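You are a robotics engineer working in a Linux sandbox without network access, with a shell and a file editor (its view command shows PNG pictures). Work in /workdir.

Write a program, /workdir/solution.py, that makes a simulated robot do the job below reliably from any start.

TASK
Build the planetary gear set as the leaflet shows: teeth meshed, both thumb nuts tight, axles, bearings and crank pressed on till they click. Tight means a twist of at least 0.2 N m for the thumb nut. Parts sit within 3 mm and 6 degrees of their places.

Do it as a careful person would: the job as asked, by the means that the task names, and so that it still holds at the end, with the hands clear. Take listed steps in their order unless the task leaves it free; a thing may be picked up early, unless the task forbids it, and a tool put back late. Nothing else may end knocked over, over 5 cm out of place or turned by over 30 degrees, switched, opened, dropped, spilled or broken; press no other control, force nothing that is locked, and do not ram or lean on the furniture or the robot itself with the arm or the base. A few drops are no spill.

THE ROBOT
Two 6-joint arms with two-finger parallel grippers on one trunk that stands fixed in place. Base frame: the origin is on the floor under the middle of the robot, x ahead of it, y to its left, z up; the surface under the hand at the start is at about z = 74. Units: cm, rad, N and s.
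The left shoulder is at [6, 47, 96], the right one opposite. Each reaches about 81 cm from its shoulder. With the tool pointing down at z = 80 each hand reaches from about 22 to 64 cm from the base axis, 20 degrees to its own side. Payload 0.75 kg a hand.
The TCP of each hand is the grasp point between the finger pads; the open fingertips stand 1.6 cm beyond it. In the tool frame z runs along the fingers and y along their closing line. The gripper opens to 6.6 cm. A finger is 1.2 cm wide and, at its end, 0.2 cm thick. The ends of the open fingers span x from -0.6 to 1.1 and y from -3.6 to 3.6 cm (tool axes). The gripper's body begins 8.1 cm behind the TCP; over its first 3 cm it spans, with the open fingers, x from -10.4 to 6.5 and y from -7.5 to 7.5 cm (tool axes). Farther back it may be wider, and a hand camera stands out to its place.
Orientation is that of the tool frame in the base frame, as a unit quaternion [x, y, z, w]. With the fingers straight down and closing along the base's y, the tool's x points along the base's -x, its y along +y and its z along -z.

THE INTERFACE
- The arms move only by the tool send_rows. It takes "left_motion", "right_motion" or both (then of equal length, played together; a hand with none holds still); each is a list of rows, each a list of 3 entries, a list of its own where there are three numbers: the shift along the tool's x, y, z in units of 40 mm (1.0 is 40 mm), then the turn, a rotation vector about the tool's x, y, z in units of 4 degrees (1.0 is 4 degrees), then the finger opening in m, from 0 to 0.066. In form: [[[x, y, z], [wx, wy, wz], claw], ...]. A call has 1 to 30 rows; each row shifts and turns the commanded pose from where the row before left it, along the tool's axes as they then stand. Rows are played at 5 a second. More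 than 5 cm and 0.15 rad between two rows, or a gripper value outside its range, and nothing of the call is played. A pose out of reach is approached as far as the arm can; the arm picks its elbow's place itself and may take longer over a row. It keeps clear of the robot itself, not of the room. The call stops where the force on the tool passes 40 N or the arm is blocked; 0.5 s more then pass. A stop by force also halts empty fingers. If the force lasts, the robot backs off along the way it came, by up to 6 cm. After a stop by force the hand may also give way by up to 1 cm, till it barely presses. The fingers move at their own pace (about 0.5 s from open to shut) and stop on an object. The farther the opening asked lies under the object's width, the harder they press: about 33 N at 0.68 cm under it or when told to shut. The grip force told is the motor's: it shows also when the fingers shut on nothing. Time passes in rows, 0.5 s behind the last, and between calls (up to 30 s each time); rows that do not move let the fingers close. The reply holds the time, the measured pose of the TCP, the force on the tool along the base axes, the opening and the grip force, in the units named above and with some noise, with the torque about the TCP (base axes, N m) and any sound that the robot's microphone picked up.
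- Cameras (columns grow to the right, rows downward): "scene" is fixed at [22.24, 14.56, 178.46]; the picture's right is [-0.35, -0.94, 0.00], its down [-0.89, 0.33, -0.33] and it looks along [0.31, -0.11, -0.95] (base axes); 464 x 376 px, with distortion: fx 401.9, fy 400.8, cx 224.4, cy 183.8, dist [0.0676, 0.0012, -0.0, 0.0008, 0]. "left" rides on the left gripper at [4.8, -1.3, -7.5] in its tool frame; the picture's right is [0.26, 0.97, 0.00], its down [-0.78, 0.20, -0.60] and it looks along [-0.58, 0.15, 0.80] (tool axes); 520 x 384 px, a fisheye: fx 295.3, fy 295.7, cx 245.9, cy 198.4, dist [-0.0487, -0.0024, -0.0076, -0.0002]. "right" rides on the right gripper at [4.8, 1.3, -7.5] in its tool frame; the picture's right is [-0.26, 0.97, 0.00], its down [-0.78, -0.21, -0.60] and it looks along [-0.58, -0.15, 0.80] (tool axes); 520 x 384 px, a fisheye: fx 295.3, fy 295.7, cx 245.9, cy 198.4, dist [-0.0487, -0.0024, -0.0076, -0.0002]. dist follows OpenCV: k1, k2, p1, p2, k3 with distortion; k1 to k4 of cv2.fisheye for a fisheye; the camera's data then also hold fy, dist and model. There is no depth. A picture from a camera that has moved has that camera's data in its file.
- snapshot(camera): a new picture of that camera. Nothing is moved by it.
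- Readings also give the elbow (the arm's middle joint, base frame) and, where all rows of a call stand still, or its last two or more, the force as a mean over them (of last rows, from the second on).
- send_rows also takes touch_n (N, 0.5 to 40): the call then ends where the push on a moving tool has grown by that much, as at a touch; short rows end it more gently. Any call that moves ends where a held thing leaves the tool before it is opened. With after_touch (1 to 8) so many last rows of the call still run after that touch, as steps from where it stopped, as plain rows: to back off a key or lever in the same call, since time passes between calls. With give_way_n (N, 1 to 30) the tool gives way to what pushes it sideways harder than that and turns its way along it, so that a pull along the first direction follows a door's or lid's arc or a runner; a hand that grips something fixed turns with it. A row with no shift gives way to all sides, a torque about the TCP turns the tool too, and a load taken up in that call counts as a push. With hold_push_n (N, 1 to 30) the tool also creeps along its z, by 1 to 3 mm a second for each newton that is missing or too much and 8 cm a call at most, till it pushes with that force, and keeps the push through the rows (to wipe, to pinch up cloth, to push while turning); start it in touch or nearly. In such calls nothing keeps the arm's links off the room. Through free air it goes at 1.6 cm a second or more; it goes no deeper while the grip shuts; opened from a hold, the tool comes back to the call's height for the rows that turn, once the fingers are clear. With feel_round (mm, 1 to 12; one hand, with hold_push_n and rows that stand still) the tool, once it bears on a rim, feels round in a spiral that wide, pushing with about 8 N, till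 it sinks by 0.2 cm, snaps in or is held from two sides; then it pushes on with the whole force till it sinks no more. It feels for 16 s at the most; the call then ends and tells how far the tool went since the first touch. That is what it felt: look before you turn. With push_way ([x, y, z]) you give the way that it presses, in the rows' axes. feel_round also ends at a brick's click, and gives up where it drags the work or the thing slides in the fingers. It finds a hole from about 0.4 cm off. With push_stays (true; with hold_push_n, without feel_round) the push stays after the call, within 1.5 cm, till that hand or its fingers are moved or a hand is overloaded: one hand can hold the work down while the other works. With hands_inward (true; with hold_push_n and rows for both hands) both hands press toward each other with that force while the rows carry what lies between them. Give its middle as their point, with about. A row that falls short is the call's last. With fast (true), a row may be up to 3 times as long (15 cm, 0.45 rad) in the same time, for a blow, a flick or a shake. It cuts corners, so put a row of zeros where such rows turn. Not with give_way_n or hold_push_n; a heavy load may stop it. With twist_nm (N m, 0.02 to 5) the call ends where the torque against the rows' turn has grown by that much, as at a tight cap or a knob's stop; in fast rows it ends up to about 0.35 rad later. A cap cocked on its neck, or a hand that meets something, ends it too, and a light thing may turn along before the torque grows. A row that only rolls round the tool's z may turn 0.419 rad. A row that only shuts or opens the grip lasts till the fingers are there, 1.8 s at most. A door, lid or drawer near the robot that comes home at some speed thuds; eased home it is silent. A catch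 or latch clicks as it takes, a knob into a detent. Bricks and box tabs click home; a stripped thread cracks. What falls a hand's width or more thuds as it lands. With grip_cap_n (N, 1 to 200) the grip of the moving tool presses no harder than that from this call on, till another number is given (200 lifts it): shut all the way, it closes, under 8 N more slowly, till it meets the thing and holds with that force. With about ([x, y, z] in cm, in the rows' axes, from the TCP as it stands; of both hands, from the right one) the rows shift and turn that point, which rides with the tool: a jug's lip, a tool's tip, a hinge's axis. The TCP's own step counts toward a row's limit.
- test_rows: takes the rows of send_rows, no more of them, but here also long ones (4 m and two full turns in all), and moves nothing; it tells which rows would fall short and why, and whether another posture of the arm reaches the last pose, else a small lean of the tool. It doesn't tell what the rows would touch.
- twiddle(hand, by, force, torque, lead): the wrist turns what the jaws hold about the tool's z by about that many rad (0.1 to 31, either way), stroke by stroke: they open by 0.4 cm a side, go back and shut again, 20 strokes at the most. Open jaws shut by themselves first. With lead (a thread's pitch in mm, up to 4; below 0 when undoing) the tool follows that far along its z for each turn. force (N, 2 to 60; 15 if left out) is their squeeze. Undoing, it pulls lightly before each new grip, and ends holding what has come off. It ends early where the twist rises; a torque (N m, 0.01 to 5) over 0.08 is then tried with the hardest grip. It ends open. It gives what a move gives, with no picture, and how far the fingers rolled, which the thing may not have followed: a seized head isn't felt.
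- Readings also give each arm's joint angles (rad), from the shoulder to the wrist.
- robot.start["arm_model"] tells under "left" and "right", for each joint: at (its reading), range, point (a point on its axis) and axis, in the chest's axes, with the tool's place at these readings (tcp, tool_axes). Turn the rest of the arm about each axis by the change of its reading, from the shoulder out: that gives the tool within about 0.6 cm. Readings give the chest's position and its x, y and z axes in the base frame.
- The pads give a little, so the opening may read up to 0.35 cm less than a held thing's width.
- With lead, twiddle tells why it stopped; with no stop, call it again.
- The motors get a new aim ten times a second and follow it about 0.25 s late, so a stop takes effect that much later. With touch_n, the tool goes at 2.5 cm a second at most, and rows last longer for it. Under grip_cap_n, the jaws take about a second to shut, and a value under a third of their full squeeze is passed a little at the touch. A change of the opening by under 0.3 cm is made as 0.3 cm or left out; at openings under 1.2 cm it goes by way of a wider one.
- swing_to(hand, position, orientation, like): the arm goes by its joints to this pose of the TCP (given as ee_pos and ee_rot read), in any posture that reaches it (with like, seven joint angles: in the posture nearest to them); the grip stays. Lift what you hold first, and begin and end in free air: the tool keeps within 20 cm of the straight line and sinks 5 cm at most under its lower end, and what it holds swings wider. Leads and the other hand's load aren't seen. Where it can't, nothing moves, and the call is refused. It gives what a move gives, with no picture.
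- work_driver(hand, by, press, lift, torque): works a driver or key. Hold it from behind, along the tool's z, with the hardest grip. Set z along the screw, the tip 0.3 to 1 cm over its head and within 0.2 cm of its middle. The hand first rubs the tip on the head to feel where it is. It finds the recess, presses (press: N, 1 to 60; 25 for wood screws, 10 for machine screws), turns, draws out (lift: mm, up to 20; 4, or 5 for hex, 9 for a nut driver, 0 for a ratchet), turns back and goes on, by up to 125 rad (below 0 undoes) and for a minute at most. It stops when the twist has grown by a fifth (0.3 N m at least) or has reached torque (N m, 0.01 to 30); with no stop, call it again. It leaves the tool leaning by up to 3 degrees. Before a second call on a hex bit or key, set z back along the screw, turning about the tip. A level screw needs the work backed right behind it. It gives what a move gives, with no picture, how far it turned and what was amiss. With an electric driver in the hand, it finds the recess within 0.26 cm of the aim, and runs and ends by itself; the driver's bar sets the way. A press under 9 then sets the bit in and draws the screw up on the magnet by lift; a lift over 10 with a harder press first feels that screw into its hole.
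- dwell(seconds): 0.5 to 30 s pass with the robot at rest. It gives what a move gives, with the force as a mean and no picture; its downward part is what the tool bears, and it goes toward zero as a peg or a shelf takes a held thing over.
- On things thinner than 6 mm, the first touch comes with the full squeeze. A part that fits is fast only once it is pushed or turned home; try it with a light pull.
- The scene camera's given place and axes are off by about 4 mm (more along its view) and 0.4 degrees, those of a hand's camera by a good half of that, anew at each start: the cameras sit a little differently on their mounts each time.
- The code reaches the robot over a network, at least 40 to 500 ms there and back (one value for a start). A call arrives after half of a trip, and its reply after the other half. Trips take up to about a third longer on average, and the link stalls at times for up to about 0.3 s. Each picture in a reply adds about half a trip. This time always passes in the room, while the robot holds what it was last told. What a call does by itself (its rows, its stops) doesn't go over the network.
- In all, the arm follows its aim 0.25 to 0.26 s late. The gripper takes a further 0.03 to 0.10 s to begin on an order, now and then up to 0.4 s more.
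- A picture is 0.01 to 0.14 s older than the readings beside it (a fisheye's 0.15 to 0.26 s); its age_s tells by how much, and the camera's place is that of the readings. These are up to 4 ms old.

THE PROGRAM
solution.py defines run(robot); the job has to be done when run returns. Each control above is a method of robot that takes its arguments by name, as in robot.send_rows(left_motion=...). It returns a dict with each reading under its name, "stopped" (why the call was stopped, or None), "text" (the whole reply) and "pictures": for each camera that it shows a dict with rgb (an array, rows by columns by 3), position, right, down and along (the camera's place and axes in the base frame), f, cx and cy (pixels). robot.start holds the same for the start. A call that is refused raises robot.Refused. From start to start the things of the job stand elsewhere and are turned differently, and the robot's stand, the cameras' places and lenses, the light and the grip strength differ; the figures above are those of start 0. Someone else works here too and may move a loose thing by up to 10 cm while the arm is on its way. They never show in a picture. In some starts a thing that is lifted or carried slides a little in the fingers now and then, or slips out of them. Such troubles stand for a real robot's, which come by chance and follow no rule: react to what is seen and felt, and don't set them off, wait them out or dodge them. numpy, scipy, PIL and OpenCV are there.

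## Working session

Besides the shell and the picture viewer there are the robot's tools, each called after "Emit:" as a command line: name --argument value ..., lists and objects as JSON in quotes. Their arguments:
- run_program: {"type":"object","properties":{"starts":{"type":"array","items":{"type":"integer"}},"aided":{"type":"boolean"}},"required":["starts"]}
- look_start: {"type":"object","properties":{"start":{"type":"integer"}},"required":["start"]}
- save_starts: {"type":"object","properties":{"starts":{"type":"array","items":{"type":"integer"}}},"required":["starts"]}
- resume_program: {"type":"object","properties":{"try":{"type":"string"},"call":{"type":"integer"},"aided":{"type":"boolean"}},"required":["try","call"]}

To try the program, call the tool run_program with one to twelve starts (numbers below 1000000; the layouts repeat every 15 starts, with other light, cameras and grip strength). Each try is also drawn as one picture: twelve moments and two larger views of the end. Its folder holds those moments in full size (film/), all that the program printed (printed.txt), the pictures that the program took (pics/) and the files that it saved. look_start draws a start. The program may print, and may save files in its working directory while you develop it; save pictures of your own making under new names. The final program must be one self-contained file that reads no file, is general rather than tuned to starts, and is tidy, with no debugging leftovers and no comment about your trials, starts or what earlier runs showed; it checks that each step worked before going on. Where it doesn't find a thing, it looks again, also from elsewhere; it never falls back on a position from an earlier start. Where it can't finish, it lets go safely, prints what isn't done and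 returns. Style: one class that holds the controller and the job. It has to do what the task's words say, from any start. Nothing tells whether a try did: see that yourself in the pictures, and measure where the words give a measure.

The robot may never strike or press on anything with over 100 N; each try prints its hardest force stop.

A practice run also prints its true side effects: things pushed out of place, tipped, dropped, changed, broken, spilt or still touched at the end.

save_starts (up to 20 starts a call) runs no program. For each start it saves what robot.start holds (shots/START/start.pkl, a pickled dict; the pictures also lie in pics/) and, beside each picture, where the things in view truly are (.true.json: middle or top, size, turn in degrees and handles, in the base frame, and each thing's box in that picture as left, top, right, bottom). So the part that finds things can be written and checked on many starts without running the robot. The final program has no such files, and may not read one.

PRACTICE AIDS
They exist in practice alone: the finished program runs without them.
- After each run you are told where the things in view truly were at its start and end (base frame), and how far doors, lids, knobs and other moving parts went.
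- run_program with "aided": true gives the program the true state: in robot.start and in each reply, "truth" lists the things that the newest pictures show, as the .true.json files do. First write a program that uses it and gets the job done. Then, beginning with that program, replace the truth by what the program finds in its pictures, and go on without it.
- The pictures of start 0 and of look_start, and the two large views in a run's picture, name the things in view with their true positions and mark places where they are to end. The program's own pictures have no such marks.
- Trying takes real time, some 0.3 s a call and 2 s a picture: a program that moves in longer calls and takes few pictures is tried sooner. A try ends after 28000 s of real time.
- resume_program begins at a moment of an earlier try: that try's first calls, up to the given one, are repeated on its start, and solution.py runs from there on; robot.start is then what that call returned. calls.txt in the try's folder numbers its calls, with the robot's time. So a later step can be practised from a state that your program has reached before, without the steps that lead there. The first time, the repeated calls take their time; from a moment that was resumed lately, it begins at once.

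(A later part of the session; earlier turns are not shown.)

```bash
cd /workdir; cat src/a_head.py src/d_control.py
```

```text
"""Builds the planetary gear set of the leaflet with two soft arms and their cameras.

Lengths are in cm, poses are 4 x 4 matrices in the base frame unless a name says otherwise.
"""
from types import SimpleNamespace

import cv2
import numpy as np
from scipy.linalg import block_diag
from scipy.optimize import least_squares
from scipy.spatial.transform import Rotation

TABLE = 74.0
# The corners of the area in which parts are looked for.
BENCH = np.array([[33.0, -66.0], [75.0, 56.0]])
# Places on the table that together show a hand its half of that area, with y counted toward its own side.
OUTLOOKS = ((48, 20), (48, 42), (62, 32), (44, 4), (62, 12), (60, 52), (68, 38))
UP = np.array([0.0, 0.0, 1.0])
SHOULDER = {"left": np.array([6.0, 47.0, 96.0]), "right": np.array([6.0, -47.0, 96.0])}
MIRROR = {"left": -1, "right": 1}
JOINT_LOW = np.array([-3.05, -1.81, 0.04, -3.05, -1.83, -3.05])
JOINT_HIGH = np.array([3.05, 1.22, 3.10, 3.05, 2.19, 3.05])
# Half the range of commands over which friction keeps each joint still (rad).
DEAD_BAND = np.array([2.3, 14.0, 7.5, 3.5, 4.0, 4.0]) * 1e-3
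# The joints' stiffness (N m per rad), and those that make fine moves: waist, shoulder, wrist and roll.
STIFFNESS = np.array([370.0, 370.0, 370.0, 130.0, 130.0, 130.0])
FINE_JOINTS = [0, 1, 4, 5]
# The middle of the fingers' ends in the tool frame, and their widest opening.
TIPS = np.array([0.3, 0.0, 1.7])
OPEN = 6.6
EXACT = 1e-4
# The fingertips travel at this height, above all that stands on the table.
SAFE = 87.0
# How far from its shoulder a hand works well with its fingers straight down.
UPRIGHT_REACH = 56.8
# How much wider than a part the fingers open to take it, and to leave it.
TAKING, LEAVING = 1.8, 1.0
# A part that leans by more degrees than this has to be turned up.
TOPPLED = 50
# Raised where a step has to be begun anew; a RuntimeError ends the job.
Mishap = InterruptedError


# ---------------------------------------------------------------- geometry

def rot_z(angle):
    c, s = np.cos(angle), np.sin(angle)
    return np.array([[c, -s, 0.0], [s, c, 0.0], [0.0, 0.0, 1.0]])


def rot_y(angle):
    c, s = np.cos(angle), np.sin(angle)
    return np.array([[c, 0.0, s], [0.0, 1.0, 0.0], [-s, 0.0, c]])


def turn(vector):
    return Rotation.from_rotvec(vector).as_matrix()


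def turn_vector(matrix):
    return Rotation.from_matrix(matrix).as_rotvec()


def pose(place, axes=None):
    out = np.eye(4)
    out[:3, 3] = place
    if axes is not None:
        out[:3, :3] = axes
    return out


def upright(x, y, z=TABLE, yaw=0.0):
    return pose([x, y, z], rot_z(yaw))


def inverse(frame):
    return pose(-frame[:3, 3] @ frame[:3, :3], frame[:3, :3].T)


def apply(frame, points):
    return np.asarray(points) @ frame[:3, :3].T + frame[:3, 3]


def shifted(frame, by):
    return pose(frame[:3, 3] + by, frame[:3, :3])


def raised(frame, height):
    return shifted(frame, height * UP)


def difference(goal, frame):
    """The shift and the turn, along the base's axes, that take frame to goal."""
    return np.r_[goal[:3, 3] - frame[:3, 3], turn_vector(goal[:3, :3] @ frame[:3, :3].T)]


def moved(frame, step):
    return pose(frame[:3, 3] + step[:3], turn(step[3:]) @ frame[:3, :3])


def bridged(start, end):
    """The poses from one to another, in steps that a row may take."""
    step = difference(end, start)
    only_rolls = np.allclose(start[:3, 2:], end[:3, 2:], rtol=0, atol=1e-9)
    count = int(max(np.linalg.norm(step[:3]) / 4.8, np.linalg.norm(step[3:]) / (0.41 if only_rolls else 0.145))) + 1
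    return [moved(start, step * (k + 1) / count) for k in range(count)]


def yaw_of(frame):
    return np.arctan2(frame[1, 0] - frame[0, 1], frame[0, 0] + frame[1, 1])


def lean_of(frame):
    """The angle between a frame's z and the vertical, in degrees."""
    return np.degrees(np.arccos(np.clip(frame[2, 2], -1, 1)))


def levelled(frame):
    return upright(*frame[:3, 3], yaw_of(frame))


def wrap(angle, period=2 * np.pi):
    return (angle + period / 2) % period - period / 2


def heading(angle):
    return np.array([np.cos(angle), np.sin(angle), 0.0])


def apart(a, b):
    """The level distance of two places."""
    return np.linalg.norm(np.asarray(a)[..., :2] - np.asarray(b)[..., :2], axis=-1)


def hand_pose(tips, azimuth, tilt=0.0):
    """The tool with its fingertips at a place, facing the azimuth and pointing ahead by the tilt."""
    axes = rot_z(azimuth) @ rot_y(np.pi - tilt)
    return pose(np.asarray(tips) - axes @ TIPS, axes)


def bearing(hand, place):
    x, y = np.asarray(place)[:2] - SHOULDER[hand][:2]
    return np.arctan2(y, x)


def arm_pose(hand, joints):
    m = MIRROR[hand]
    waist = rot_z(m * joints[0])
    forearm = waist @ rot_y(joints[1] + joints[2])
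    wrist = SHOULDER[hand] + waist @ rot_y(joints[1]) @ [5.955, 0.0, 30.0] + 30.0 * forearm[:, 2]
    axes = forearm @ rot_z(m * joints[3]) @ rot_y(joints[4]) @ rot_z(m * joints[5])
    return pose(wrist + 19.98 * axes[:, 2], axes)


def arm_joints(hand, tool):
    """The joints that reach a pose with elbow up and wrist bent down, or None."""
    m = MIRROR[hand]
    wrist = tool[:3, 3] - 19.98 * tool[:3, 2] - SHOULDER[hand]
    upper, crook = np.hypot(5.955, 30.0), np.arctan2(5.955, 30.0)
    cosine = (wrist @ wrist - upper ** 2 - 30.0 ** 2) / (2 * upper * 30.0)
    if abs(cosine) > 1:
        return None
    elbow, waist = np.arccos(cosine), np.arctan2(wrist[1], wrist[0])
    pitch = (np.arctan2(np.hypot(wrist[0], wrist[1]), wrist[2])
             - np.arctan2(30.0 * np.sin(elbow), upper + 30.0 * cosine))
    rest = (rot_z(waist) @ rot_y(pitch + elbow)).T @ tool[:3, :3]
    return np.array([m * waist, pitch - crook, elbow + crook, m * np.arctan2(rest[1, 2], rest[0, 2]),
                     np.arccos(np.clip(rest[2, 2], -1, 1)), m * np.arctan2(rest[2, 1], -rest[2, 0])])


def strain_of(joints):
    """Nothing for a posture well away from the joints' ends and from straight ones; endless for one too near."""
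    if joints is None:
        return np.inf
    slack = min(joints[2] - 0.5, joints[4] - 0.2, 1.7 - abs(joints[3]),
                np.min(joints - JOINT_LOW) - 0.05, np.min(JOINT_HIGH - joints + [0, 0.15, 0, 0, 0, 0]) - 0.2)
    return np.inf if slack < 0 or joints[1] > JOINT_HIGH[1] - 0.06 else 6 * max(0.28 - slack, 0)


class GearSetBuilder:
    """The controller of both arms and the job."""

    def __init__(self, robot):
        self.robot = robot
        self.reply = robot.start
        self.aim = {hand: self.reading(hand) for hand in SHOULDER}
        self.claw = {hand: OPEN for hand in SHOULDER}
        self.lead = {hand: np.zeros(6) for hand in SHOULDER}
        self.sag = {hand: np.array([0, -0.009, 0, 0, 0, 0]) for hand in SHOULDER}
        self.given_mount = {hand: inverse(self.reading(hand)) @ camera_pose(robot.start["pictures"][hand])
                            for hand in SHOULDER}
        self.mount = dict(self.given_mount)
        self.joint_error = {hand: np.zeros(6) for hand in SHOULDER}
        self.place_error = {hand: np.zeros(3) for hand in SHOULDER}
        self.wood = {}
        self.clicked = False
        self.scene_error = np.zeros(3)
        self.front = None
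        self.parts = []
        self.plate = None
        self.working = None
        self.carried = None

    # ------------------------------------------------------------ moving

    def reading(self, hand):
        """The tool's pose as the motors tell it."""
        return pose(self.reply[hand + "_ee_pos"], Rotation.from_quat(self.reply[hand + "_ee_rot"]).as_matrix())

    def motor_joints(self, hand, reading):
        joints = arm_joints(hand, reading)
        return np.array(self.reply[hand + "_joint angles"])[[0, 1, 3, 4, 5, 6]] if joints is None else joints

    def corrected(self, hand, reading):
        """Where the tool truly is at a reading."""
        joints = self.motor_joints(hand, reading) + self.joint_error[hand]
        return shifted(arm_pose(hand, joints), self.place_error[hand])

    def tool(self, hand):
        return self.corrected(hand, self.reading(hand))

    def tips(self, hand):
        return apply(self.tool(hand), TIPS)

    def opening(self, hand):
        return self.reply[hand + "_gripper_width"]

    def joints_for(self, hand, tool):
        """What the motors read when the tool truly has that pose, or None."""
        joints = arm_joints(hand, shifted(tool, -self.place_error[hand]))
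        return None if joints is None else joints - self.joint_error[hand]

    def strain(self, hand, tool):
        return strain_of(self.joints_for(hand, tool))

    def joints(self, hand):
        return self.motor_joints(hand, self.reading(hand))

    def note(self, hand, reply, aim=None):
        """Takes in a reply; without an aim, the commanded pose is now the measured one."""
        self.reply = reply
        self.clicked |= any(sound in str(reply.get("heard", "")) for sound in ("snap", "click"))
        self.aim[hand] = self.reading(hand) if aim is None else aim
        if aim is None:
            self.lead[hand] = np.clip(-self.sag[hand], -DEAD_BAND, DEAD_BAND)
            self.trace("STOPPED", reply["stopped"])
        if self.carried and self.opening(self.working) < 0.4 * GRIPS[self.carried.kind][1]:
            part, self.carried = self.carried, None
            part.frame, part.lost = self.tool(hand) @ part.held, True
            raise Mishap(f"the {part.kind} slipped out of the fingers")
        return reply

    def play(self, hand, aims, rest=0, **options):
        """Sends the commanded pose through a list of poses, with still rows after them."""
        aims = [step for start, end in zip([self.aim[hand], *aims], aims) for step in bridged(start, end)]
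        aims += [aims[-1] if aims else self.aim[hand]] * rest
        for first in range(0, len(aims), 30):
            rows, last = [], self.aim[hand]
            for aim in aims[first:first + 30]:
                step = inverse(last) @ aim
                rows.append([np.round(step[:3, 3] / 4, 7).tolist(),
                             np.round(np.degrees(turn_vector(step[:3, :3])) / 4, 7).tolist(), self.claw[hand] / 100])
                last = aim
            reply = self.robot.send_rows(**{hand + "_motion": rows}, **options)
            astray = reply["stopped"] or "out of reach" in reply["text"]
            self.note(hand, reply, None if astray else last)
            if astray:
                break
        return self.reply

    def drive(self, hand, path, rest=0, free=True, load=0.0, **options):
        """Takes the joints along a path, commanding each ahead of it by its sag and its friction.

        A move in free air shows the sag anew; load is a further offset at the path's end.
        """
        aims, last = [], self.joints(hand)
        whole = np.abs(np.diff([last, *path], axis=0)).sum(axis=0)
        for count, joints in enumerate(path, 1):
            pull = np.clip((joints - last) / np.minimum(0.002, whole / len(path) + 1e-9), -1, 1)
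            behind = np.maximum(0.85 * DEAD_BAND - np.sign(pull) * self.lead[hand], 0)
            self.lead[hand] = self.lead[hand] + pull * behind
            command = joints + self.sag[hand] + self.lead[hand] + load * count / len(path)
            aims.append(arm_pose(hand, command))
            last = joints
        reply = self.play(hand, aims, rest, **options)
        if free and not reply["stopped"]:
            self.sag[hand] = command - self.lead[hand] - self.joints(hand)
        return reply

    def go(self, hand, goal, pace=3.5, **options):
        """Moves the tool straight to a pose, by pace cm a row at the most."""
        start, now, end = self.tool(hand), self.joints(hand), self.joints_for(hand, goal)
        if end is None or abs(end[3]) > 2 or end[4] < 0.08:
            raise Mishap("a pose is out of reach")
        rows = 1.5 * max(np.linalg.norm(goal[:3, 3] - start[:3, 3]) / pace, np.abs(end - now).max() / 0.11,
                         np.linalg.norm(difference(goal, start)[3:]) / 0.1)
        ways = np.linspace(0, 1, int(np.ceil(max(rows, 1))) + 1)[1:]
        path = []
        for way in ways ** 2 * (3 - 2 * ways):
            between = now + way * (end - now)
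            axes = arm_pose(hand, between + self.joint_error[hand])[:3, :3]
            joints = self.joints_for(hand, pose(start[:3, 3] + way * (goal[:3, 3] - start[:3, 3]), axes))
            path.append(between if joints is None else joints)
        path = np.array(path)
        still = np.abs(path - now).max(axis=0) < 0.003
        path[:, still] = now[still]
        return self.drive(hand, path, **options)

    def jacobian(self, hand, point):
        """How a point of the tool moves (cm per rad) and the tool turns with each joint."""
        joints = self.joints(hand) + self.joint_error[hand]
        here = arm_pose(hand, joints) @ pose(point)
        return np.stack([difference(arm_pose(hand, joints + 1e-5 * unit) @ pose(point), here) / 1e-5
                         for unit in np.eye(6)], axis=1)

    def nudge(self, hand, shift, yaw, point=TIPS, wiggle=0.02):
        """Moves a point of the tool a short way with the fewest joints, rolling to and fro to keep them loose."""
        slopes, step = self.jacobian(hand, point), np.zeros(6)
        step[FINE_JOINTS] = np.linalg.solve(slopes[np.ix_([0, 1, 2, 5], FINE_JOINTS)], np.r_[shift, yaw])
        slight = np.abs(step) * np.linalg.norm(slopes[:3], axis=0) < 0.025
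        slight[1] |= abs(shift[2]) < 0.1
        slight[5] = False
        step[slight & (step * self.lead[hand] < 0)] = 0
        path = self.joints(hand) + np.outer([0.3, 0.6, 0.85, 1.0], step)
        path[:, 5] += wiggle * np.array([1, 0, -1, 0])
        return self.drive(hand, path)

    def push(self, hand, force, point=TIPS, wiggle=0.0):
        """Presses a point of the tool straight down on what it touches; gives the point's height."""
        torque = -force * self.jacobian(hand, point)[2] / 100
        self.lead[hand] = np.clip(torque / 1.5, -1, 1) * 0.85 * DEAD_BAND
        before = self.motor_joints(hand, self.aim[hand])
        command = self.joints(hand) + self.sag[hand] + self.lead[hand] + torque / STIFFNESS
        path = before + np.outer([0.35, 0.7, 1, 1, 1, 1], command - before)
        path[:, 5] += wiggle * np.array([0.5, 1, 0, -1, -0.5, 0])
        self.play(hand, [arm_pose(hand, joints) for joints in path])
        return apply(self.tool(hand), point)[2]

    def roll(self, hand, angle, pace=0.4, **options):
        """Turns the tool about its own axis, by pace rad a row at the most."""
        angles = np.linspace(0, angle, int(abs(angle) / pace) + 2)[1:]
        return self.play(hand, [self.aim[hand] @ upright(0, 0, 0, part) for part in angles], **options)

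    def grip(self, hand, opening, **options):
        self.claw[hand] = float(np.clip(opening, 0, OPEN))
        self.play(hand, [], rest=1, **options)
        return self.opening(hand)

    # ------------------------------------------------------------ looking

    def look(self, camera):
< truncated lines 352-381 >
...CORNERS[0]):
            return SHAPES["set axle"]
        return SHAPES[kind]

    def hidden(self, view, part):
        """The pixels where other parts may stand before a part."""
        mask = np.zeros_like(view["blind"])
        eye = view["eye"][:3, 3]
        for other in self.parts:
            before = np.linalg.norm(other.frame[:3, 3] - eye) < np.linalg.norm(part.frame[:3, 3] - eye)
            same = other.kind == part.kind and apart(other.frame[:3, 3], part.frame[:3, 3]) < 2.5
            if before and not same and not other.lost and other.kind not in ("plate", "rack"):
                paint(view, SHAPES[other.kind], other.frame, mask)
        return mask

    def spot(self, view, part, slack, search=0, rise=0.1, lean=0.005, share=0.55, least=12):
        """Fits a part to a view, trying every phase of its teeth; tells whether enough of its edges show."""
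        pitch = TOOTH_PITCH.get(part.kind, 0)
        doubt = part_doubt(part.frame, slack, rise, lean, 0.1 * slack if part.kind in ("plate", "bridge") else pitch + EXACT)
        blind = self.hidden(view, part)
        form = self.form_of(part.kind, part.frame)
        fits = [fit_part(view, form, part.frame @ upright(0, 0, 0, pitch * k / 4), doubt, search, blind)
                for k in range(4 if pitch else 1)]
        frame, found, count, _ = max(fits, key=lambda fit: fit[1])
        self.trace("spot", part.kind, found, count, 10 * difference(frame, part.frame)[:3], np.degrees(difference(frame, part.frame)[3:]))
        if found > share and count >= least:
            part.frame = frame
        return found > share and count >= least

    def spot_held(self, view, part):
        """Fits a held part to a view of its hand, both as it was taken and as if it had slid between the fingers."""
        form, axes = SHAPES.get("held " + part.kind, SHAPES[part.kind]), block_diag(*[view["tool"][:3, :3]] * 2)
        spin = np.r_[np.zeros(3), part.frame[:3, 2]] * (0.1 if part.kind in TOOTH_PITCH else 0.007)
        fits = [fit_edges(view, lambda frame: outline(view, form, frame), part.frame,
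                          axes @ np.diag(np.square(spread)) @ axes.T + np.outer(spin, spin), search)
                for spread, search in (([0.07, 0.07, 0.15, 0.02, 0.02, EXACT], 0), ([0.3, 0.07, 0.4, 0.02, 0.15, EXACT], 14))]
        self.trace("held", part.kind, *[word for fit in fits for word in (fit[1], fit[2], 10 * difference(fit[0], part.frame)[:3] @ axes[:3, :3], np.degrees(difference(fit[0], part.frame)[3:] @ axes[:3, :3]))])
        frame, share, count, _ = fits[int(fits[1][1] > fits[0][1] + 0.1)]
        if share > 0.55 and count >= 12 and part.kind != "axle":
            part.frame = frame

    def assembly(self):
        """The (shape, frame) pairs that are fast on the plate, and those that lie on it with some play."""
        axles = [part.frame[:3, 3] for part in self.parts if part.built and part.kind == "axle"]
        holes = [(circle(0.4, *hole[:2], 14), PLATE_TOP, "dark") for hole in AXLES
                 if all(apart(axle, apply(self.plate.frame, hole)) > 1 for axle in axles)]
        fast = [(dict(SHAPES["plate"], marks=holes), self.plate.frame)]
        fast += [(SHAPES["post"], self.plate.frame @ pose(post)) for post in POSTS]
        loose = []
        for part in self.parts:
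            if part.built:
                (loose if part.kind in PLAYING else fast).append((SHAPES.get("set " + part.kind, SHAPES[part.kind]), part.frame))
                if part.kind == "sun":
                    fast.append((SHAPES["shaft"], part.frame))
        return fast, loose

    def on_plate(self, frame):
        return inverse(self.plate.frame) @ frame

    def put_plate(self, frame):
        """Notes a new frame of the plate, and with it of all that is built on it."""
        for part in self.parts:
            if part.built:
                part.frame = frame @ self.on_plate(part.frame)
        self.plate.frame = frame

    def spot_plate(self, view, doubt=PLATE_DOUBT, search=8, least=0.5):
        """Fits the plate and what is fast on it to a view; gives the doubt that is left, or None."""
        blind = np.zeros_like(view["blind"])
        for part in self.parts:
            if part is not self.plate and part.kind != "rack" and not part.built:
                paint(view, SHAPES[part.kind], part.frame, blind)
        edges = joint_outline(view, *self.assembly(), self.plate.frame)
        frame, share, count, left = fit_edges(view, lambda _: edges, self.plate.frame, doubt, search, blind)
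        self.trace("spot", "plate", share, count, 10 * difference(frame, self.plate.frame)[:3], np.degrees(difference(frame, self.plate.frame)[3:]), 10 * np.sqrt(np.diag(left))[:3])
        self.debug = edges, blind, left
        if share < least or count < 25:
            return None
        self.put_plate(frame)
        return left

    def trace_plate(self, view):
        """Finds the plate in a view though it was turned or moved; tells whether it did."""
        last = self.plate.frame
        seen = [upright(*frame[:3, 3], yaw_of(last) + wrap(yaw_of(frame) - yaw_of(last), np.pi))
                for frame, likeness in sightings(view, "plate")[:1] if likeness > 0.2]
        for turned in (0, 0.12, -0.12, 0.24, -0.24, 0.36, -0.36):
            for guess in [last, *seen]:
                self.put_plate(guess @ upright(0, 0, 0, turned))
                if self.spot_plate(view, np.diag(np.square([1.5, 1.5, 0.15, 0.01, 0.01, 0.1])), 40, 0.62) is not None:
                    return True
        self.put_plate(last)
        return False

    def measure_plate(self, view, doubt=PLATE_DOUBT):
        """Fits the plate to a view; gives the doubt that is left."""
        left = self.spot_plate(view, doubt)
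        if left is None:
            left = self.spot_plate(view, 16 * doubt, 30, 0.6)
        self.insist(left is not None, self.plate)
        return left

    def level_plate(self):
        self.put_plate(upright(*self.plate.frame[:2, 3], TABLE, yaw_of(self.plate.frame)))

    # ------------------------------------------------------------ setting up

    def find_fingers(self, hand):
        """Takes the camera's true place on the hand from where it shows the open fingers against the table."""
        points, tangents = finger_outline(hand)
        colours = np.full(len(points), "dark", object)
        for x, y in ((46, 50), (42, 35), (50, 42), (42, 20)):
            self.travel(hand, hand_pose([x, -y * MIRROR[hand], 92], 0))
            view = self.look(hand)
            view.update(eye=self.given_mount[hand], blind=view["rim"])
            frame, share, _, _ = fit_edges(view, lambda _: (points, tangents, colours), np.eye(4),
                                           np.diag(np.square([0.4] * 3 + [EXACT] * 3)), search=20)
            self.trace("spot", "fingers", share, 10 * frame[:3, 3])
            if share > 0.75:
                self.mount[hand] = inverse(frame) @ self.given_mount[hand]
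                return
        raise RuntimeError(f"the {hand} camera doesn't show its own fingers")

    def fit_joints(self, sights):
        """Fits the errors of the joints' readings to sights (hand, reading, plate in the tool frame, weights).

        Gives the misfit that is left, in standard deviations.
        """
        def misses(x):
            errors = dict(zip(SHOULDER, x[3:].reshape(2, 9)))
            out = [error / [.02, .02, .02, .06, .04, .08, .3, .3, .4] for error in errors.values()]
            for hand, reading, seen, weights in sights:
                tool = shifted(arm_pose(hand, self.motor_joints(hand, reading) + errors[hand][:6]), errors[hand][6:])
                out.append(weights @ difference(tool @ seen, upright(x[0], x[1], TABLE, x[2])))
            return np.concatenate(out)

        start = np.r_[self.plate.frame[:2, 3], yaw_of(self.plate.frame), np.zeros(18)]
        fit = least_squares(misses, start, loss="soft_l1", f_scale=2)
        for hand, error in zip(SHOULDER, fit.x[3:].reshape(2, 9)):
            self.joint_error[hand], self.place_error[hand] = error[:6], error[6:]
        self.plate.frame = upright(fit.x[0], fit.x[1], TABLE, fit.x[2])
        self.trace("joints", np.sqrt(np.mean(fit.fun[18:] ** 2)), 1000 * fit.x[3:9], 10 * fit.x[9:12], 1000 * fit.x[12:18], 10 * fit.x[18:])
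        return np.sqrt(np.mean(fit.fun[18:] ** 2))

    def calibrate(self):
        """Learns the arms' errors from views of the plate in various postures; tells whether the views agree."""
        wide = np.diag(np.square([1.5, 1.5, 1.5, 0.08, 0.08, 0.1]))
        play = np.diag(np.square([0.07] * 3 + [0.004] * 3))
        stands = [(92, 0, 0, 0), (88, 0.5, 0, 2), (88, -0.5, 0, 2), (87, 0, 25, -3), (87, 0, 0, 6),
                  (96, 0.25, 10, 0), (96, -0.25, 10, 0), (90, 0, 15, 3)]
        sights = []
        for hand in SHOULDER:
            count = 0
            for stand in stands:
                self.travel(hand, self.outlook(hand, self.plate.frame[:3, 3], *stand))
                view = self.look(hand)
                left = self.spot_plate(view, wide, 20 if count > 1 else 48)
                if left is not None:
                    weights = np.linalg.inv(np.linalg.cholesky(left + play))
                    sights.append((hand, view["reading"], inverse(view["tool"]) @ self.plate.frame, weights))
                    misfit = self.fit_joints(sights)
                    count += 1
                if count == 5:
                    break
            if count < 3:
                return False
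        return misfit < 1.5

    def loose(self, kind):
        return [part for part in self.parts if part.kind == kind and not part.built]

    def others(self, part):
        return [other for other in self.parts if other is not part]

    def sighted(self, view, kind):
        """The frames at which a view shows loose parts of a kind; a hand's view must show their edges too."""
        taken = [part for part in self.parts if (part.kind != kind or part.built) and not part.lost
                 and not (kind == "sun" and part.kind in ("rack", "axle", "bearing"))]
        for frame, likeness in sightings(view, kind, TABLE + (RACK[kind][0][2] if kind in RACK else 0)):
            sure = likeness > 0.45
            if likeness > 0.3 and "tool" in view:
                trial = new_part(kind, frame)
                sure = self.spot(view, trial, 0.5, 5, share=0.7, least=40)
                frame = upright(*trial.frame[:2, 3], frame[2, 3], yaw_of(trial.frame))
            if sure and room(kind, frame, taken) > -0.6:
                yield frame

    def take_stock(self, view):
        """Brings the places of the loose parts up to date with a view."""
        for kind, count in KIT.items():
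            missing = count - sum(part.kind == kind for part in self.parts)
            parts = [part for part in self.loose(kind) if part.lost or ("tool" in view and part is not self.plate)]
            if not (missing or parts) or ("tool" not in view and SHAPES[kind]["radius"] < 1.8):
                continue
            frames = list(self.sighted(view, kind))
            frames.sort(key=lambda frame: min([99] + [apart(frame[:3, 3], part.frame[:3, 3]) for part in self.loose(kind)]))
            for frame in frames:
                near = [part for part in self.loose(kind) if apart(part.frame[:3, 3], frame[:3, 3]) < 2.5]
                if not near and missing:
                    self.parts.append(new_part(kind, frame))
                    missing -= 1
                    continue
                gone = [part for part in parts if part.lost or count == 1]
                fitting = [part for part in parts if any(part is one for one in near or gone)]
                if fitting:
                    part = min(fitting, key=lambda part: apart(part.frame[:3, 3], frame[:3, 3]))
                    self.trace("stock", kind, 10 * (frame[:2, 3] - part.frame[:2, 3]))
                    part.frame, part.lost = frame, False
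                    parts = [other for other in parts if other is not part]
        self.plate = next(iter(self.loose("plate")), None)

    def search(self, hands, done, least=0):
        """Takes stock from one outlook after another, at least so many a hand, till done() holds."""
        for hand in hands:
            self.claw[hand] = OPEN
            for count, (x, y) in enumerate(OUTLOOKS):
                if count >= least and done():
                    break
                self.travel(hand, self.outlook(hand, np.array([x, -y * MIRROR[hand], TABLE]), 95))
                self.take_stock(self.look(hand))
        return done()

    def unseen(self, kinds=KIT):
        return [kind for kind in kinds if len(self.loose(kind)) < KIT[kind]]

    def find_rack(self):
        """Finds the rack with the axles and the bearings round the sun gear that stands in it."""
        hand, sun = "right", self.loose("sun")[0]
        for aside, turned in ((-3, 0), (0, 0.35), (3, 0), (-3, -0.35)):
            self.travel(hand, self.outlook(hand, sun.frame[:3, 3] + [2, aside, 0], 91, turned))
            view = self.look(hand)
            self.take_stock(view)
            rack = rack_frame(view, sun.frame)
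            if rack is not None:
                parts = [new_part(kind, rack @ pose(at)) for kind in ("axle", "bearing") for at in RACK[kind]]
                if all(self.spot(view, part, 0.5, 6) for part in parts if part.kind == "bearing"):
                    self.parts += [new_part("rack", rack), *parts]
                    return
        raise RuntimeError("the axles and the bearings are nowhere to be seen")

    def set_up(self):
        """Finds all parts and learns the errors of the arms and the cameras."""
        scenes = [self.look("scene")]
        for hand in SHOULDER:
            self.find_fingers(hand)
        self.park()
        scenes.append(self.look("scene"))
        for view in scenes:
            self.take_stock(view)
        for _ in range(3):
            if not self.search(SHOULDER, lambda: self.plate is not None):
                raise RuntimeError("the base plate is nowhere to be seen")
            before = self.plate.frame[:3, 3]
            if self.calibrate():
                break
            self.park()
            self.parts = []
            self.take_stock(self.look("scene"))
        else:
            raise RuntimeError("the hands' cameras don't show the base plate well")
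        self.scene_error = self.plate.frame[:3, 3] - before
        for part in self.others(self.plate):
            part.frame = shifted(part.frame, self.scene_error)
        self.front = max(table_front(view) for view in scenes)[1] + self.scene_error[0]
        self.search(["right"], lambda: not self.unseen(SMALL), least=4)
        self.search(["left"], lambda: not self.unseen(["ring", "bridge", "planet"]), least=3)
        if not self.search(SHOULDER, lambda: not self.unseen()):
            raise RuntimeError("not to be seen: " + ", ".join(self.unseen()))
        self.find_rack()
```

```bash
cd /workdir; cat src/e_hand.py src/f_site.py
```

```text
    # ------------------------------------------------------------ planning

    def best_pose(self, hand, part, held, frame, spread, yaws=None, top=SAFE):
        """The tool's pose that has a held part at a frame, turned by the best of the yaws, and its merit.

        The fingers need room to stand open by the spread, and the hand must be able to come down from the top.
        """
        points = hand_points(hand, min(GRIPS[part.kind][1] + spread, OPEN))
        others = [other for other in self.others(part) if apart(other.frame[:3, 3], frame[:3, 3]) < 22]
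        sight = np.linspace(self.mount[hand][:3, 3] - UP, TIPS - 0.5 * UP, 16)
        best = None, -np.inf
        for yaw in yaws_of(part.kind) if yaws is None else yaws:
            tool = frame @ upright(0, 0, 0, yaw) @ inverse(held)
            askew = abs(wrap(np.arctan2(-tool[0, 1], tool[1, 1]) - bearing(hand, tool[:3, 3])))
            tilt = 180 - lean_of(tool)
            cost = 0.5 * askew ** 2 + 0.06 * tilt if askew < 2.0 and tilt < 66 else np.inf
            if 8 - cost > best[1]:
                cost += max(self.strain(hand, tool), self.strain(hand, raised(tool, max(top - apply(tool, TIPS)[2], 0))))
            if 8 - cost > best[1] and spread == TAKING:
                cost += 3 * max(0.5 - clearance(apply(tool, sight), others), 0)
            if 8 - cost > best[1]:
                merit = 10 * min(clearance(apply(tool, points), others), 0.8) - cost
                best = (tool, merit) if merit > best[1] else best
        return best

    def planned_pose(self, hand, part, *arguments):
        tool = self.best_pose(hand, part, *arguments)[0]
        if tool is None:
            raise Mishap(f"a place of the {part.kind} is out of reach")
        return tool

    def best_hold(self, hand, part, goal):
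        """The hold that serves best both to take a part and to have it at a goal, and its merit."""
        middle = (lean_of(part.frame) + lean_of(goal)) / 2
        turning = middle > TOPPLED / 2
        best = None, -np.inf
        for tilt in np.outer(middle + np.arange(-10, 11, 5), [1, -1]).ravel() if turning else range(0, 41, 4):
            for held in holds_of(part.kind, np.radians(tilt), hand == "left"):
                if turning or 8 - 0.06 * tilt > best[1]:
                    merit = self.best_pose(hand, part, held, part.frame, TAKING)[1]
                    merit = min(merit, self.best_pose(hand, part, held, goal, LEAVING)[1]) if merit > best[1] else merit
                    best = (held, merit) if merit > best[1] else best
        return best

    def two_holds(self, hands, part, place, goal):
        """The hold in which one hand puts a part at a place from which the other takes it to a goal, and their merit."""
        held, merit = self.best_hold(hands[0], part, place)
        origin, part.frame = part.frame, place
        merit = min(merit, self.best_hold(hands[1], part, goal)[1]) if held is not None else merit
        part.frame = origin
        return held, merit

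    def passing_place(self, part, goal):
        """A free place on the table where the left hand can put a part and the right hand take it to a goal."""
        places = [upright(x, y) for x in np.arange(self.front + 3, 54, 1.5) for y in np.arange(-8, 14, 1.5)]
        places = [place for place in places if room(part.kind, place, self.others(part)) > 1.5]
        places.sort(key=lambda place: max(apart(place[:3, 3], shoulder) + 3 * MIRROR[hand]
                                          for hand, shoulder in SHOULDER.items()))
        return max([(None, None, 0.0)] + [(place, *self.two_holds(("left", "right"), part, place, goal))
                                          for place in places[:24:3]], key=lambda option: option[2])

    def free_places(self, hand, part, ways=()):
        """Places on the table, the best first, that leave a part room beside the others and the plate's ways."""
        def worth(place):
            gaps = [plate_gap(way, new_part(part.kind, place)) - 1 for way in ways]
            return min(room(part.kind, place, self.others(part)), 4.5, *gaps) - 0.03 * apart(place[:3, 3], part.frame[:3, 3])

        span = [other.frame[1, 3] for other in self.parts]
        places = [upright(x, y) for x in np.arange(self.front + 3.5, 62) for y in np.arange(min(span) - 2, max(span) + 2)
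                  if 36 < apart([x, y], SHOULDER[hand]) < UPRIGHT_REACH - 1]
        return sorted(places, key=worth, reverse=True)

    # ------------------------------------------------------------ handling

    def load(self, hand):
        return self.reply[hand + "_force"][2]

    def within_reach(self, hand, tool):
        """A pose, drawn toward the shoulder and set steeper as far as the arm needs it."""
        for _ in range(60):
            joints = self.joints_for(hand, tool)
            if joints is None or joints[2] < 0.53:
                tool = shifted(tool, -0.3 * heading(bearing(hand, tool[:3, 3])))
            elif joints[4] < 0.2 or abs(joints[3]) > 1.7:
                tool = moved(tool, np.r_[np.zeros(3), 0.04 * np.cross(UP, tool[:3, 2])])
        return tool

    def travel(self, hand, goal, height=SAFE):
        """Goes to a pose by way of a safe height of the fingertips, once the other hand is out of the way."""
        if self.working != hand:
            self.park()
        self.working, tool = hand, self.tool(hand)
        far = apart(tool[:3, 3], goal[:3, 3]) > 1.5 or np.linalg.norm(difference(goal, tool)[3:]) > 0.3
        for stage in (tool, goal) if far else ():
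            lack = height - apply(stage, TIPS)[2]
            if lack > 0.5:
                self.go(hand, self.within_reach(hand, raised(stage, lack)))
        self.go(hand, goal, pace=2.5)

    def park(self):
        if self.working:
            self.travel(self.working, hand_pose([32, -46 * MIRROR[self.working], 94], 0))
        self.working = None

    def come_down(self, hand, place, point=TIPS, within=0.1):
        """Brings a point of the tool down to a place, in steps that correct its way."""
        for _ in range(7):
            miss = place - apply(self.tool(hand), point)
            if miss[2] > -within and np.hypot(*miss[:2]) < 0.2:
                break
            self.nudge(hand, np.r_[miss[:2], min(miss[2] * (0.55 if miss[2] < -0.3 else 0.7), 0)], 0, point)
        return place - apply(self.tool(hand), point)

    def rub_in(self, hand, held, mouth, depth, force, wiggle, tries=16):
        """Lowers a held part into a mouth; while it bears on the rim, it is rubbed toward and round the middle."""
        sag, free, rubs = self.sag[hand], self.load(hand), 0
        for _ in range(tries + 10):
            miss = difference(mouth, self.tool(hand) @ held)
            if miss[2] > depth or rubs > tries:
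                break
            load = self.load(hand) - free
            side = miss[:2]
            if load > 1.5 and miss[2] > -0.25:
                rubs += 1
                side = side + 0.018 * max(rubs - 4, 0) * heading(1.1 * rubs)[:2]
                side *= np.clip(np.linalg.norm(side), 0.1, 0.2) / (np.linalg.norm(side) + 1e-9)
            down = np.clip((force - load) / 15, 0, 0.25) if miss[2] > -0.45 or load > force else -0.55 * miss[2]
            self.nudge(hand, np.r_[side, -down], np.clip(miss[5], -0.05, 0.05), held[:3, 3], wiggle)
            miss = -difference(mouth, self.tool(hand) @ held)
            self.trace("rub", 10 * miss[:3] @ rot_z(bearing(hand, mouth[:3, 3])), np.degrees(miss[3:]), self.reply[hand + "_force"])
        self.sag[hand] = sag
        return difference(mouth, self.tool(hand) @ held)[2] > depth

    def slide_down(self, hand, point, height, wiggle):
        """Runs a part that is on its way in down to a height, working it loose where it sticks; gives the rest."""
        line, tries = self.tool(hand), 0
        start = apply(line, point)[2]
        while tries < 5:
            now = apply(self.tool(hand), point)[2]
            if now > height + 0.3 and self.load(hand) < 6.5:
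                self.go(hand, raised(line, max(now - 1.2, height + 0.05) - start), pace=0.4, free=False)
            else:
                self.push(hand, 3 + tries, point, wiggle * (1 + 0.5 * tries))
            after = apply(self.tool(hand), point)[2]
            self.trace("slide", 10 * (apply(self.tool(hand), point) - np.r_[apply(line, point)[:2], height]), self.reply[hand + "_force"])
            tries += after > now - 0.05
            if after < height + (0.35 if tries else 0.12):
                break
        return after - height

    def press_home(self, hand, most, point=TIPS):
        """Presses harder and harder till there is a click, or the force has passed its most."""
        for force in range(8, 70, 6):
            if self.clicked or self.reply["stopped"] or (force > 8 and self.load(hand) > most):
                break
            self.push(hand, force, point)
            self.trace("press", force, apply(self.tool(hand), point)[2], self.reply[hand + "_force"], self.clicked)
        self.push(hand, 0, point)

    def insist(self, there, part):
        if not there:
            part.lost = True
            raise Mishap(f"the {part.kind} isn't where it was")

    def grasp(self, hand, part, held):
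        """Looks at a part from above and from near, and grips it; notes how it sits in the fingers."""
        width, standing = GRIPS[part.kind][1], lean_of(part.frame) < 4
        self.claw[hand] = OPEN
        for far in (True, False):
            frame = levelled(part.frame) if standing else part.frame
            tool = self.planned_pose(hand, part, held, frame, TAKING)
            above = max(TABLE + 9 - apply(tool, TIPS)[2], 5) if far else 1.2
            self.travel(hand, self.within_reach(hand, shifted(tool, above * (UP - 0.7 * far * tool[:3, 2] * [1, 1, 0]))))
            view = self.look(hand)
            if part.strayed:
                self.insist(self.spot(view, part, 0.3, 8, 0.15, 0.005 if standing else 0.06, 0.4), part)
            else:
                self.insist(self.spot(view, part, 1.0 if far else 0.4, 24 if far else 8), part)
            self.claw[hand] = min(width + TAKING, OPEN)
        frame = nearest_turn(part, self.tool(hand) @ held, standing)
        miss = self.come_down(hand, apply(frame @ inverse(held), TIPS))
        self.grip(hand, 0)
        self.trace("gripped", part.kind, 10 * miss, self.opening(hand), 180 - lean_of(held))
        if abs(self.opening(hand) - width + 0.15) > 0.35:
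            self.grip(hand, width + TAKING)
            self.insist(False, part)
        part.held = inverse(self.tool(hand)) @ part.frame
        part.held[1, 3] = held[1, 3]
        for axis in (2, 0) if part.kind == "bridge" else (2,):
            along = part.held[:3, axis]
            part.held[:3, :3] = turn(np.cross(along, along * [1, 0, 1])) @ part.held[:3, :3]
        self.carried = part

    def take(self, hand, part, held):
        if held is None:
            raise RuntimeError(f"the {part.kind} is out of reach")
        self.grasp(hand, part, held)
        self.go(hand, raised(self.tool(hand), 2.5), pace=0.6, free=False)

    def release(self, hand, part):
        part.frame, self.carried = self.tool(hand) @ part.held, None
        self.grip(hand, GRIPS[part.kind][1] + LEAVING)
        self.go(hand, raised(self.tool(hand), max(SHAPES[part.kind]["height"] - GRIPS[part.kind][0] + 1.2, 2.5)),
                pace=0.8, free=False)

    def set_down(self, hand, part, frame):
        """Puts a held part on the table."""
        tool = self.planned_pose(hand, part, part.held, frame, LEAVING)
        self.travel(hand, raised(tool, 1.0))
        self.come_down(hand, apply(tool, TIPS) + 0.05 * UP)
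        self.push(hand, 2.5)
        self.release(hand, part)
        part.frame = resting(part.kind, levelled(part.frame) if lean_of(frame) < 4 else part.frame)

    def draw_nearer(self, hand, part):
        """Hooks the fingertips into the bridge's pocket and draws it toward the shoulder, into the hand's reach."""
        def hook(tips):
            tools = [hand_pose(tips, azimuth, tilt) for tilt in np.radians(np.arange(48, 9, -2))]
            return min(tools, key=lambda tool: 0.05 * (180 - lean_of(tool)) + self.strain(hand, tool))

        start = part.frame[:3, 3]
        azimuth = bearing(hand, start)
        way = max(apart(start, SHOULDER[hand]) - 52, 4)
        shifts = [-way * heading(azimuth + turned) for turned in (0, -0.25, 0.25, -0.5, 0.5)]
        shift = max(shifts, key=lambda shift: min(2, *(room(part.kind, shifted(part.frame, share * shift),
                                                            self.others(part)) for share in (0.25, 0.5, 0.75, 1))))
        self.claw[hand] = OPEN
        for above, slack, search in ((6.5, 1.0, 24), (2.0, 0.4, 8)):
            tool = shifted(hook(part.frame[:3, 3] + 0.5 * UP), above * UP - 0.5 * (above - 2) * heading(azimuth))
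            self.travel(hand, self.within_reach(hand, tool))
            self.insist(self.spot(self.look(hand), part, slack, search), part)
        self.grip(hand, 0)
        self.come_down(hand, part.frame[:3, 3] + 0.75 * UP + 0.25 * heading(azimuth))
        self.trace("hook", self.tips(hand) - part.frame[:3, 3], self.reply[hand + "_force"])
        low = np.r_[self.tips(hand)[:2], TABLE + 0.7]
        for share in (0.1, 0.25, 0.5, 0.75, 1.0):
            self.go(hand, hook(low + share * shift), pace=0.8)
            self.trace("draw", self.tips(hand), self.reply[hand + "_force"])
        self.go(hand, raised(self.tool(hand), 3), pace=1)
        part.frame = shifted(part.frame, shift * (1 - 0.5 / way))

    # ------------------------------------------------------------ bringing the plate within reach

    def plate_state(self):
        return np.r_[self.plate.frame[:2, 3], yaw_of(self.plate.frame)]

    def site_fault(self, states):
        """By how much the plate's seats lie beyond the upright right hand, or its corners over the table's edge."""
        posts, axles = (np.abs(plate_points(states, seats) - complex(*SHOULDER["right"][:2])).max(axis=-1)
                        for seats in (POSTS, AXLES))
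        return np.maximum(np.maximum(posts, axles - 1.2) - UPRIGHT_REACH,
                          self.front - plate_points(states, PLATE_CORNERS).real.min(axis=-1))

    def plan_pulls(self, count=5000):
        """Tries series of pulls at the posts; gives the best one's first post and goal, and the ways of its pulls."""
        draw, shoulder = np.random.default_rng(0).uniform, complex(*SHOULDER["right"][:2])
        azimuth = draw(0.45, 0.85, count)
        middle = shoulder + draw(47, 55, count) * np.exp(1j * azimuth)
        axis = POSTS[0, 0] * np.exp(1j * (azimuth + draw(-2.6, -1.0, count)))
        axis *= np.sign((axis * np.exp(-1j * self.plate_state()[2])).real)
        side = np.sign(draw(-1, 1, count))
        states, cost, ways, plans = np.tile(self.plate_state(), (count, 1)), np.zeros(count), [], []
        gaps = {id(part): np.full(count, 9.0) for part in self.others(self.plate) if part.kind not in RACK}
        for number in range(3):
            post = states[:, 0] + 1j * states[:, 1] + side * POSTS[0, 0] * np.exp(1j * states[:, 2])
            goal = post + (middle + side * axis - post) * np.minimum(draw(0.4, 1.6 + number, count), 1.1)
            first = first if number else (side, goal)
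            ways.append(pulled(states, side, goal))
            states, side, far = ways[-1][:, -1], -side, np.abs(post - shoulder)
            cost = cost + 1 + 0.03 * np.abs(goal - post) + 0.1 * np.maximum(far - UPRIGHT_REACH, 0) + 99 * (far > 69)
            cost += 10 * np.maximum(self.front - plate_points(ways[-1], PLATE_CORNERS).real.min(axis=(1, 2)), 0)
            total = cost + 10 * np.maximum(self.site_fault(states) + 0.8, 0)
            for part in self.others(self.plate):
                if id(part) in gaps:
                    gaps[id(part)] = np.minimum(gaps[id(part)], plate_gap(ways[-1], part))
                    lack = np.maximum(CLEAR - gaps[id(part)], 0)
                    total += 2.5 * (lack > 0) if part.kind in SMALL else 3 * lack ** 2
            best = np.argmin(total)
            plans.append((total[best], int(first[0][best] < 0), first[1][best], [way[best] for way in ways]))
        self.trace("plan", [round(plan[0], 1) for plan in plans])
        return min(plans, key=lambda plan: plan[0])[1:]

    def put_aside(self, part, ways):
        """Moves a small part to a free place off the plate's ways."""
        place = self.free_places("right", part, ways)[0]
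        self.fetch(part, place)
        self.set_down("right", part, place)

    def pull(self, plate, index, goal):
        """Draws the plate over the table by one of its posts."""
        hand, post = "right", new_part("post", plate.frame @ pose(POSTS[index]))
        end = upright(goal.real, goal.imag, TABLE, yaw_of(post.frame))
        held = self.best_hold(hand, post, end)[0]
        if held is None:
            raise RuntimeError("the base plate is out of reach")
        self.claw[hand] = 3.0
        tool = self.planned_pose(hand, post, held, post.frame, TAKING)
        self.travel(hand, raised(tool, POST_TOP + 1 - GRIPS["post"][0]))
        self.measure_plate(self.look(hand))
        spot = apply(plate.frame, POSTS[index])
        tool = shifted(tool, spot - post.frame[:3, 3])
        self.go(hand, raised(tool, 1.0), pace=1.5)
        self.come_down(hand, apply(tool, TIPS), within=0.2)
        if abs(self.grip(hand, 0) - GRIPS["post"][1]) < 0.4:
            stages = [shifted(self.tool(hand), share * (end[:3, 3] - spot) * [1, 1, 0]) for share in np.linspace(1, 0, 21)]
            self.go(hand, min(stages, key=lambda tool: self.strain(hand, tool) == np.inf), pace=0.8, free=False, rest=1)
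            self.trace("pulled", self.tips(hand) - end[:3, 3], self.reply[hand + "_force"])
            reached = (self.tool(hand) @ held)[:2, 3] @ [1, 1j]
            x, y, yaw = pulled(self.plate_state()[None], 1 - 2 * index, reached)[0, -1]
            self.put_plate(upright(x, y, TABLE, yaw))
            self.push(hand, 0)
        self.grip(hand, 3.0)
        self.go(hand, self.within_reach(hand, raised(self.tool(hand), 6)), pace=1.5)
        self.claw[hand] = OPEN
        self.take_stock(self.find_plate())
        self.trace("plate", self.plate_state() * [1, 1, 57.3], self.site_fault(self.plate_state()))

    def bring_plate_near(self):
        for _ in range(9):
            if self.site_fault(self.plate_state()) < 0:
                return
            index, goal, ways = self.plan_pulls()
            for part in self.others(self.plate):
                if part.kind in SMALL and plate_gap(ways[0], part) < CLEAR:
                    self.persist(self.put_aside, part, ways)
            self.persist(self.pull, self.plate, index, goal)
        raise RuntimeError("the base plate can't be brought within reach")
```

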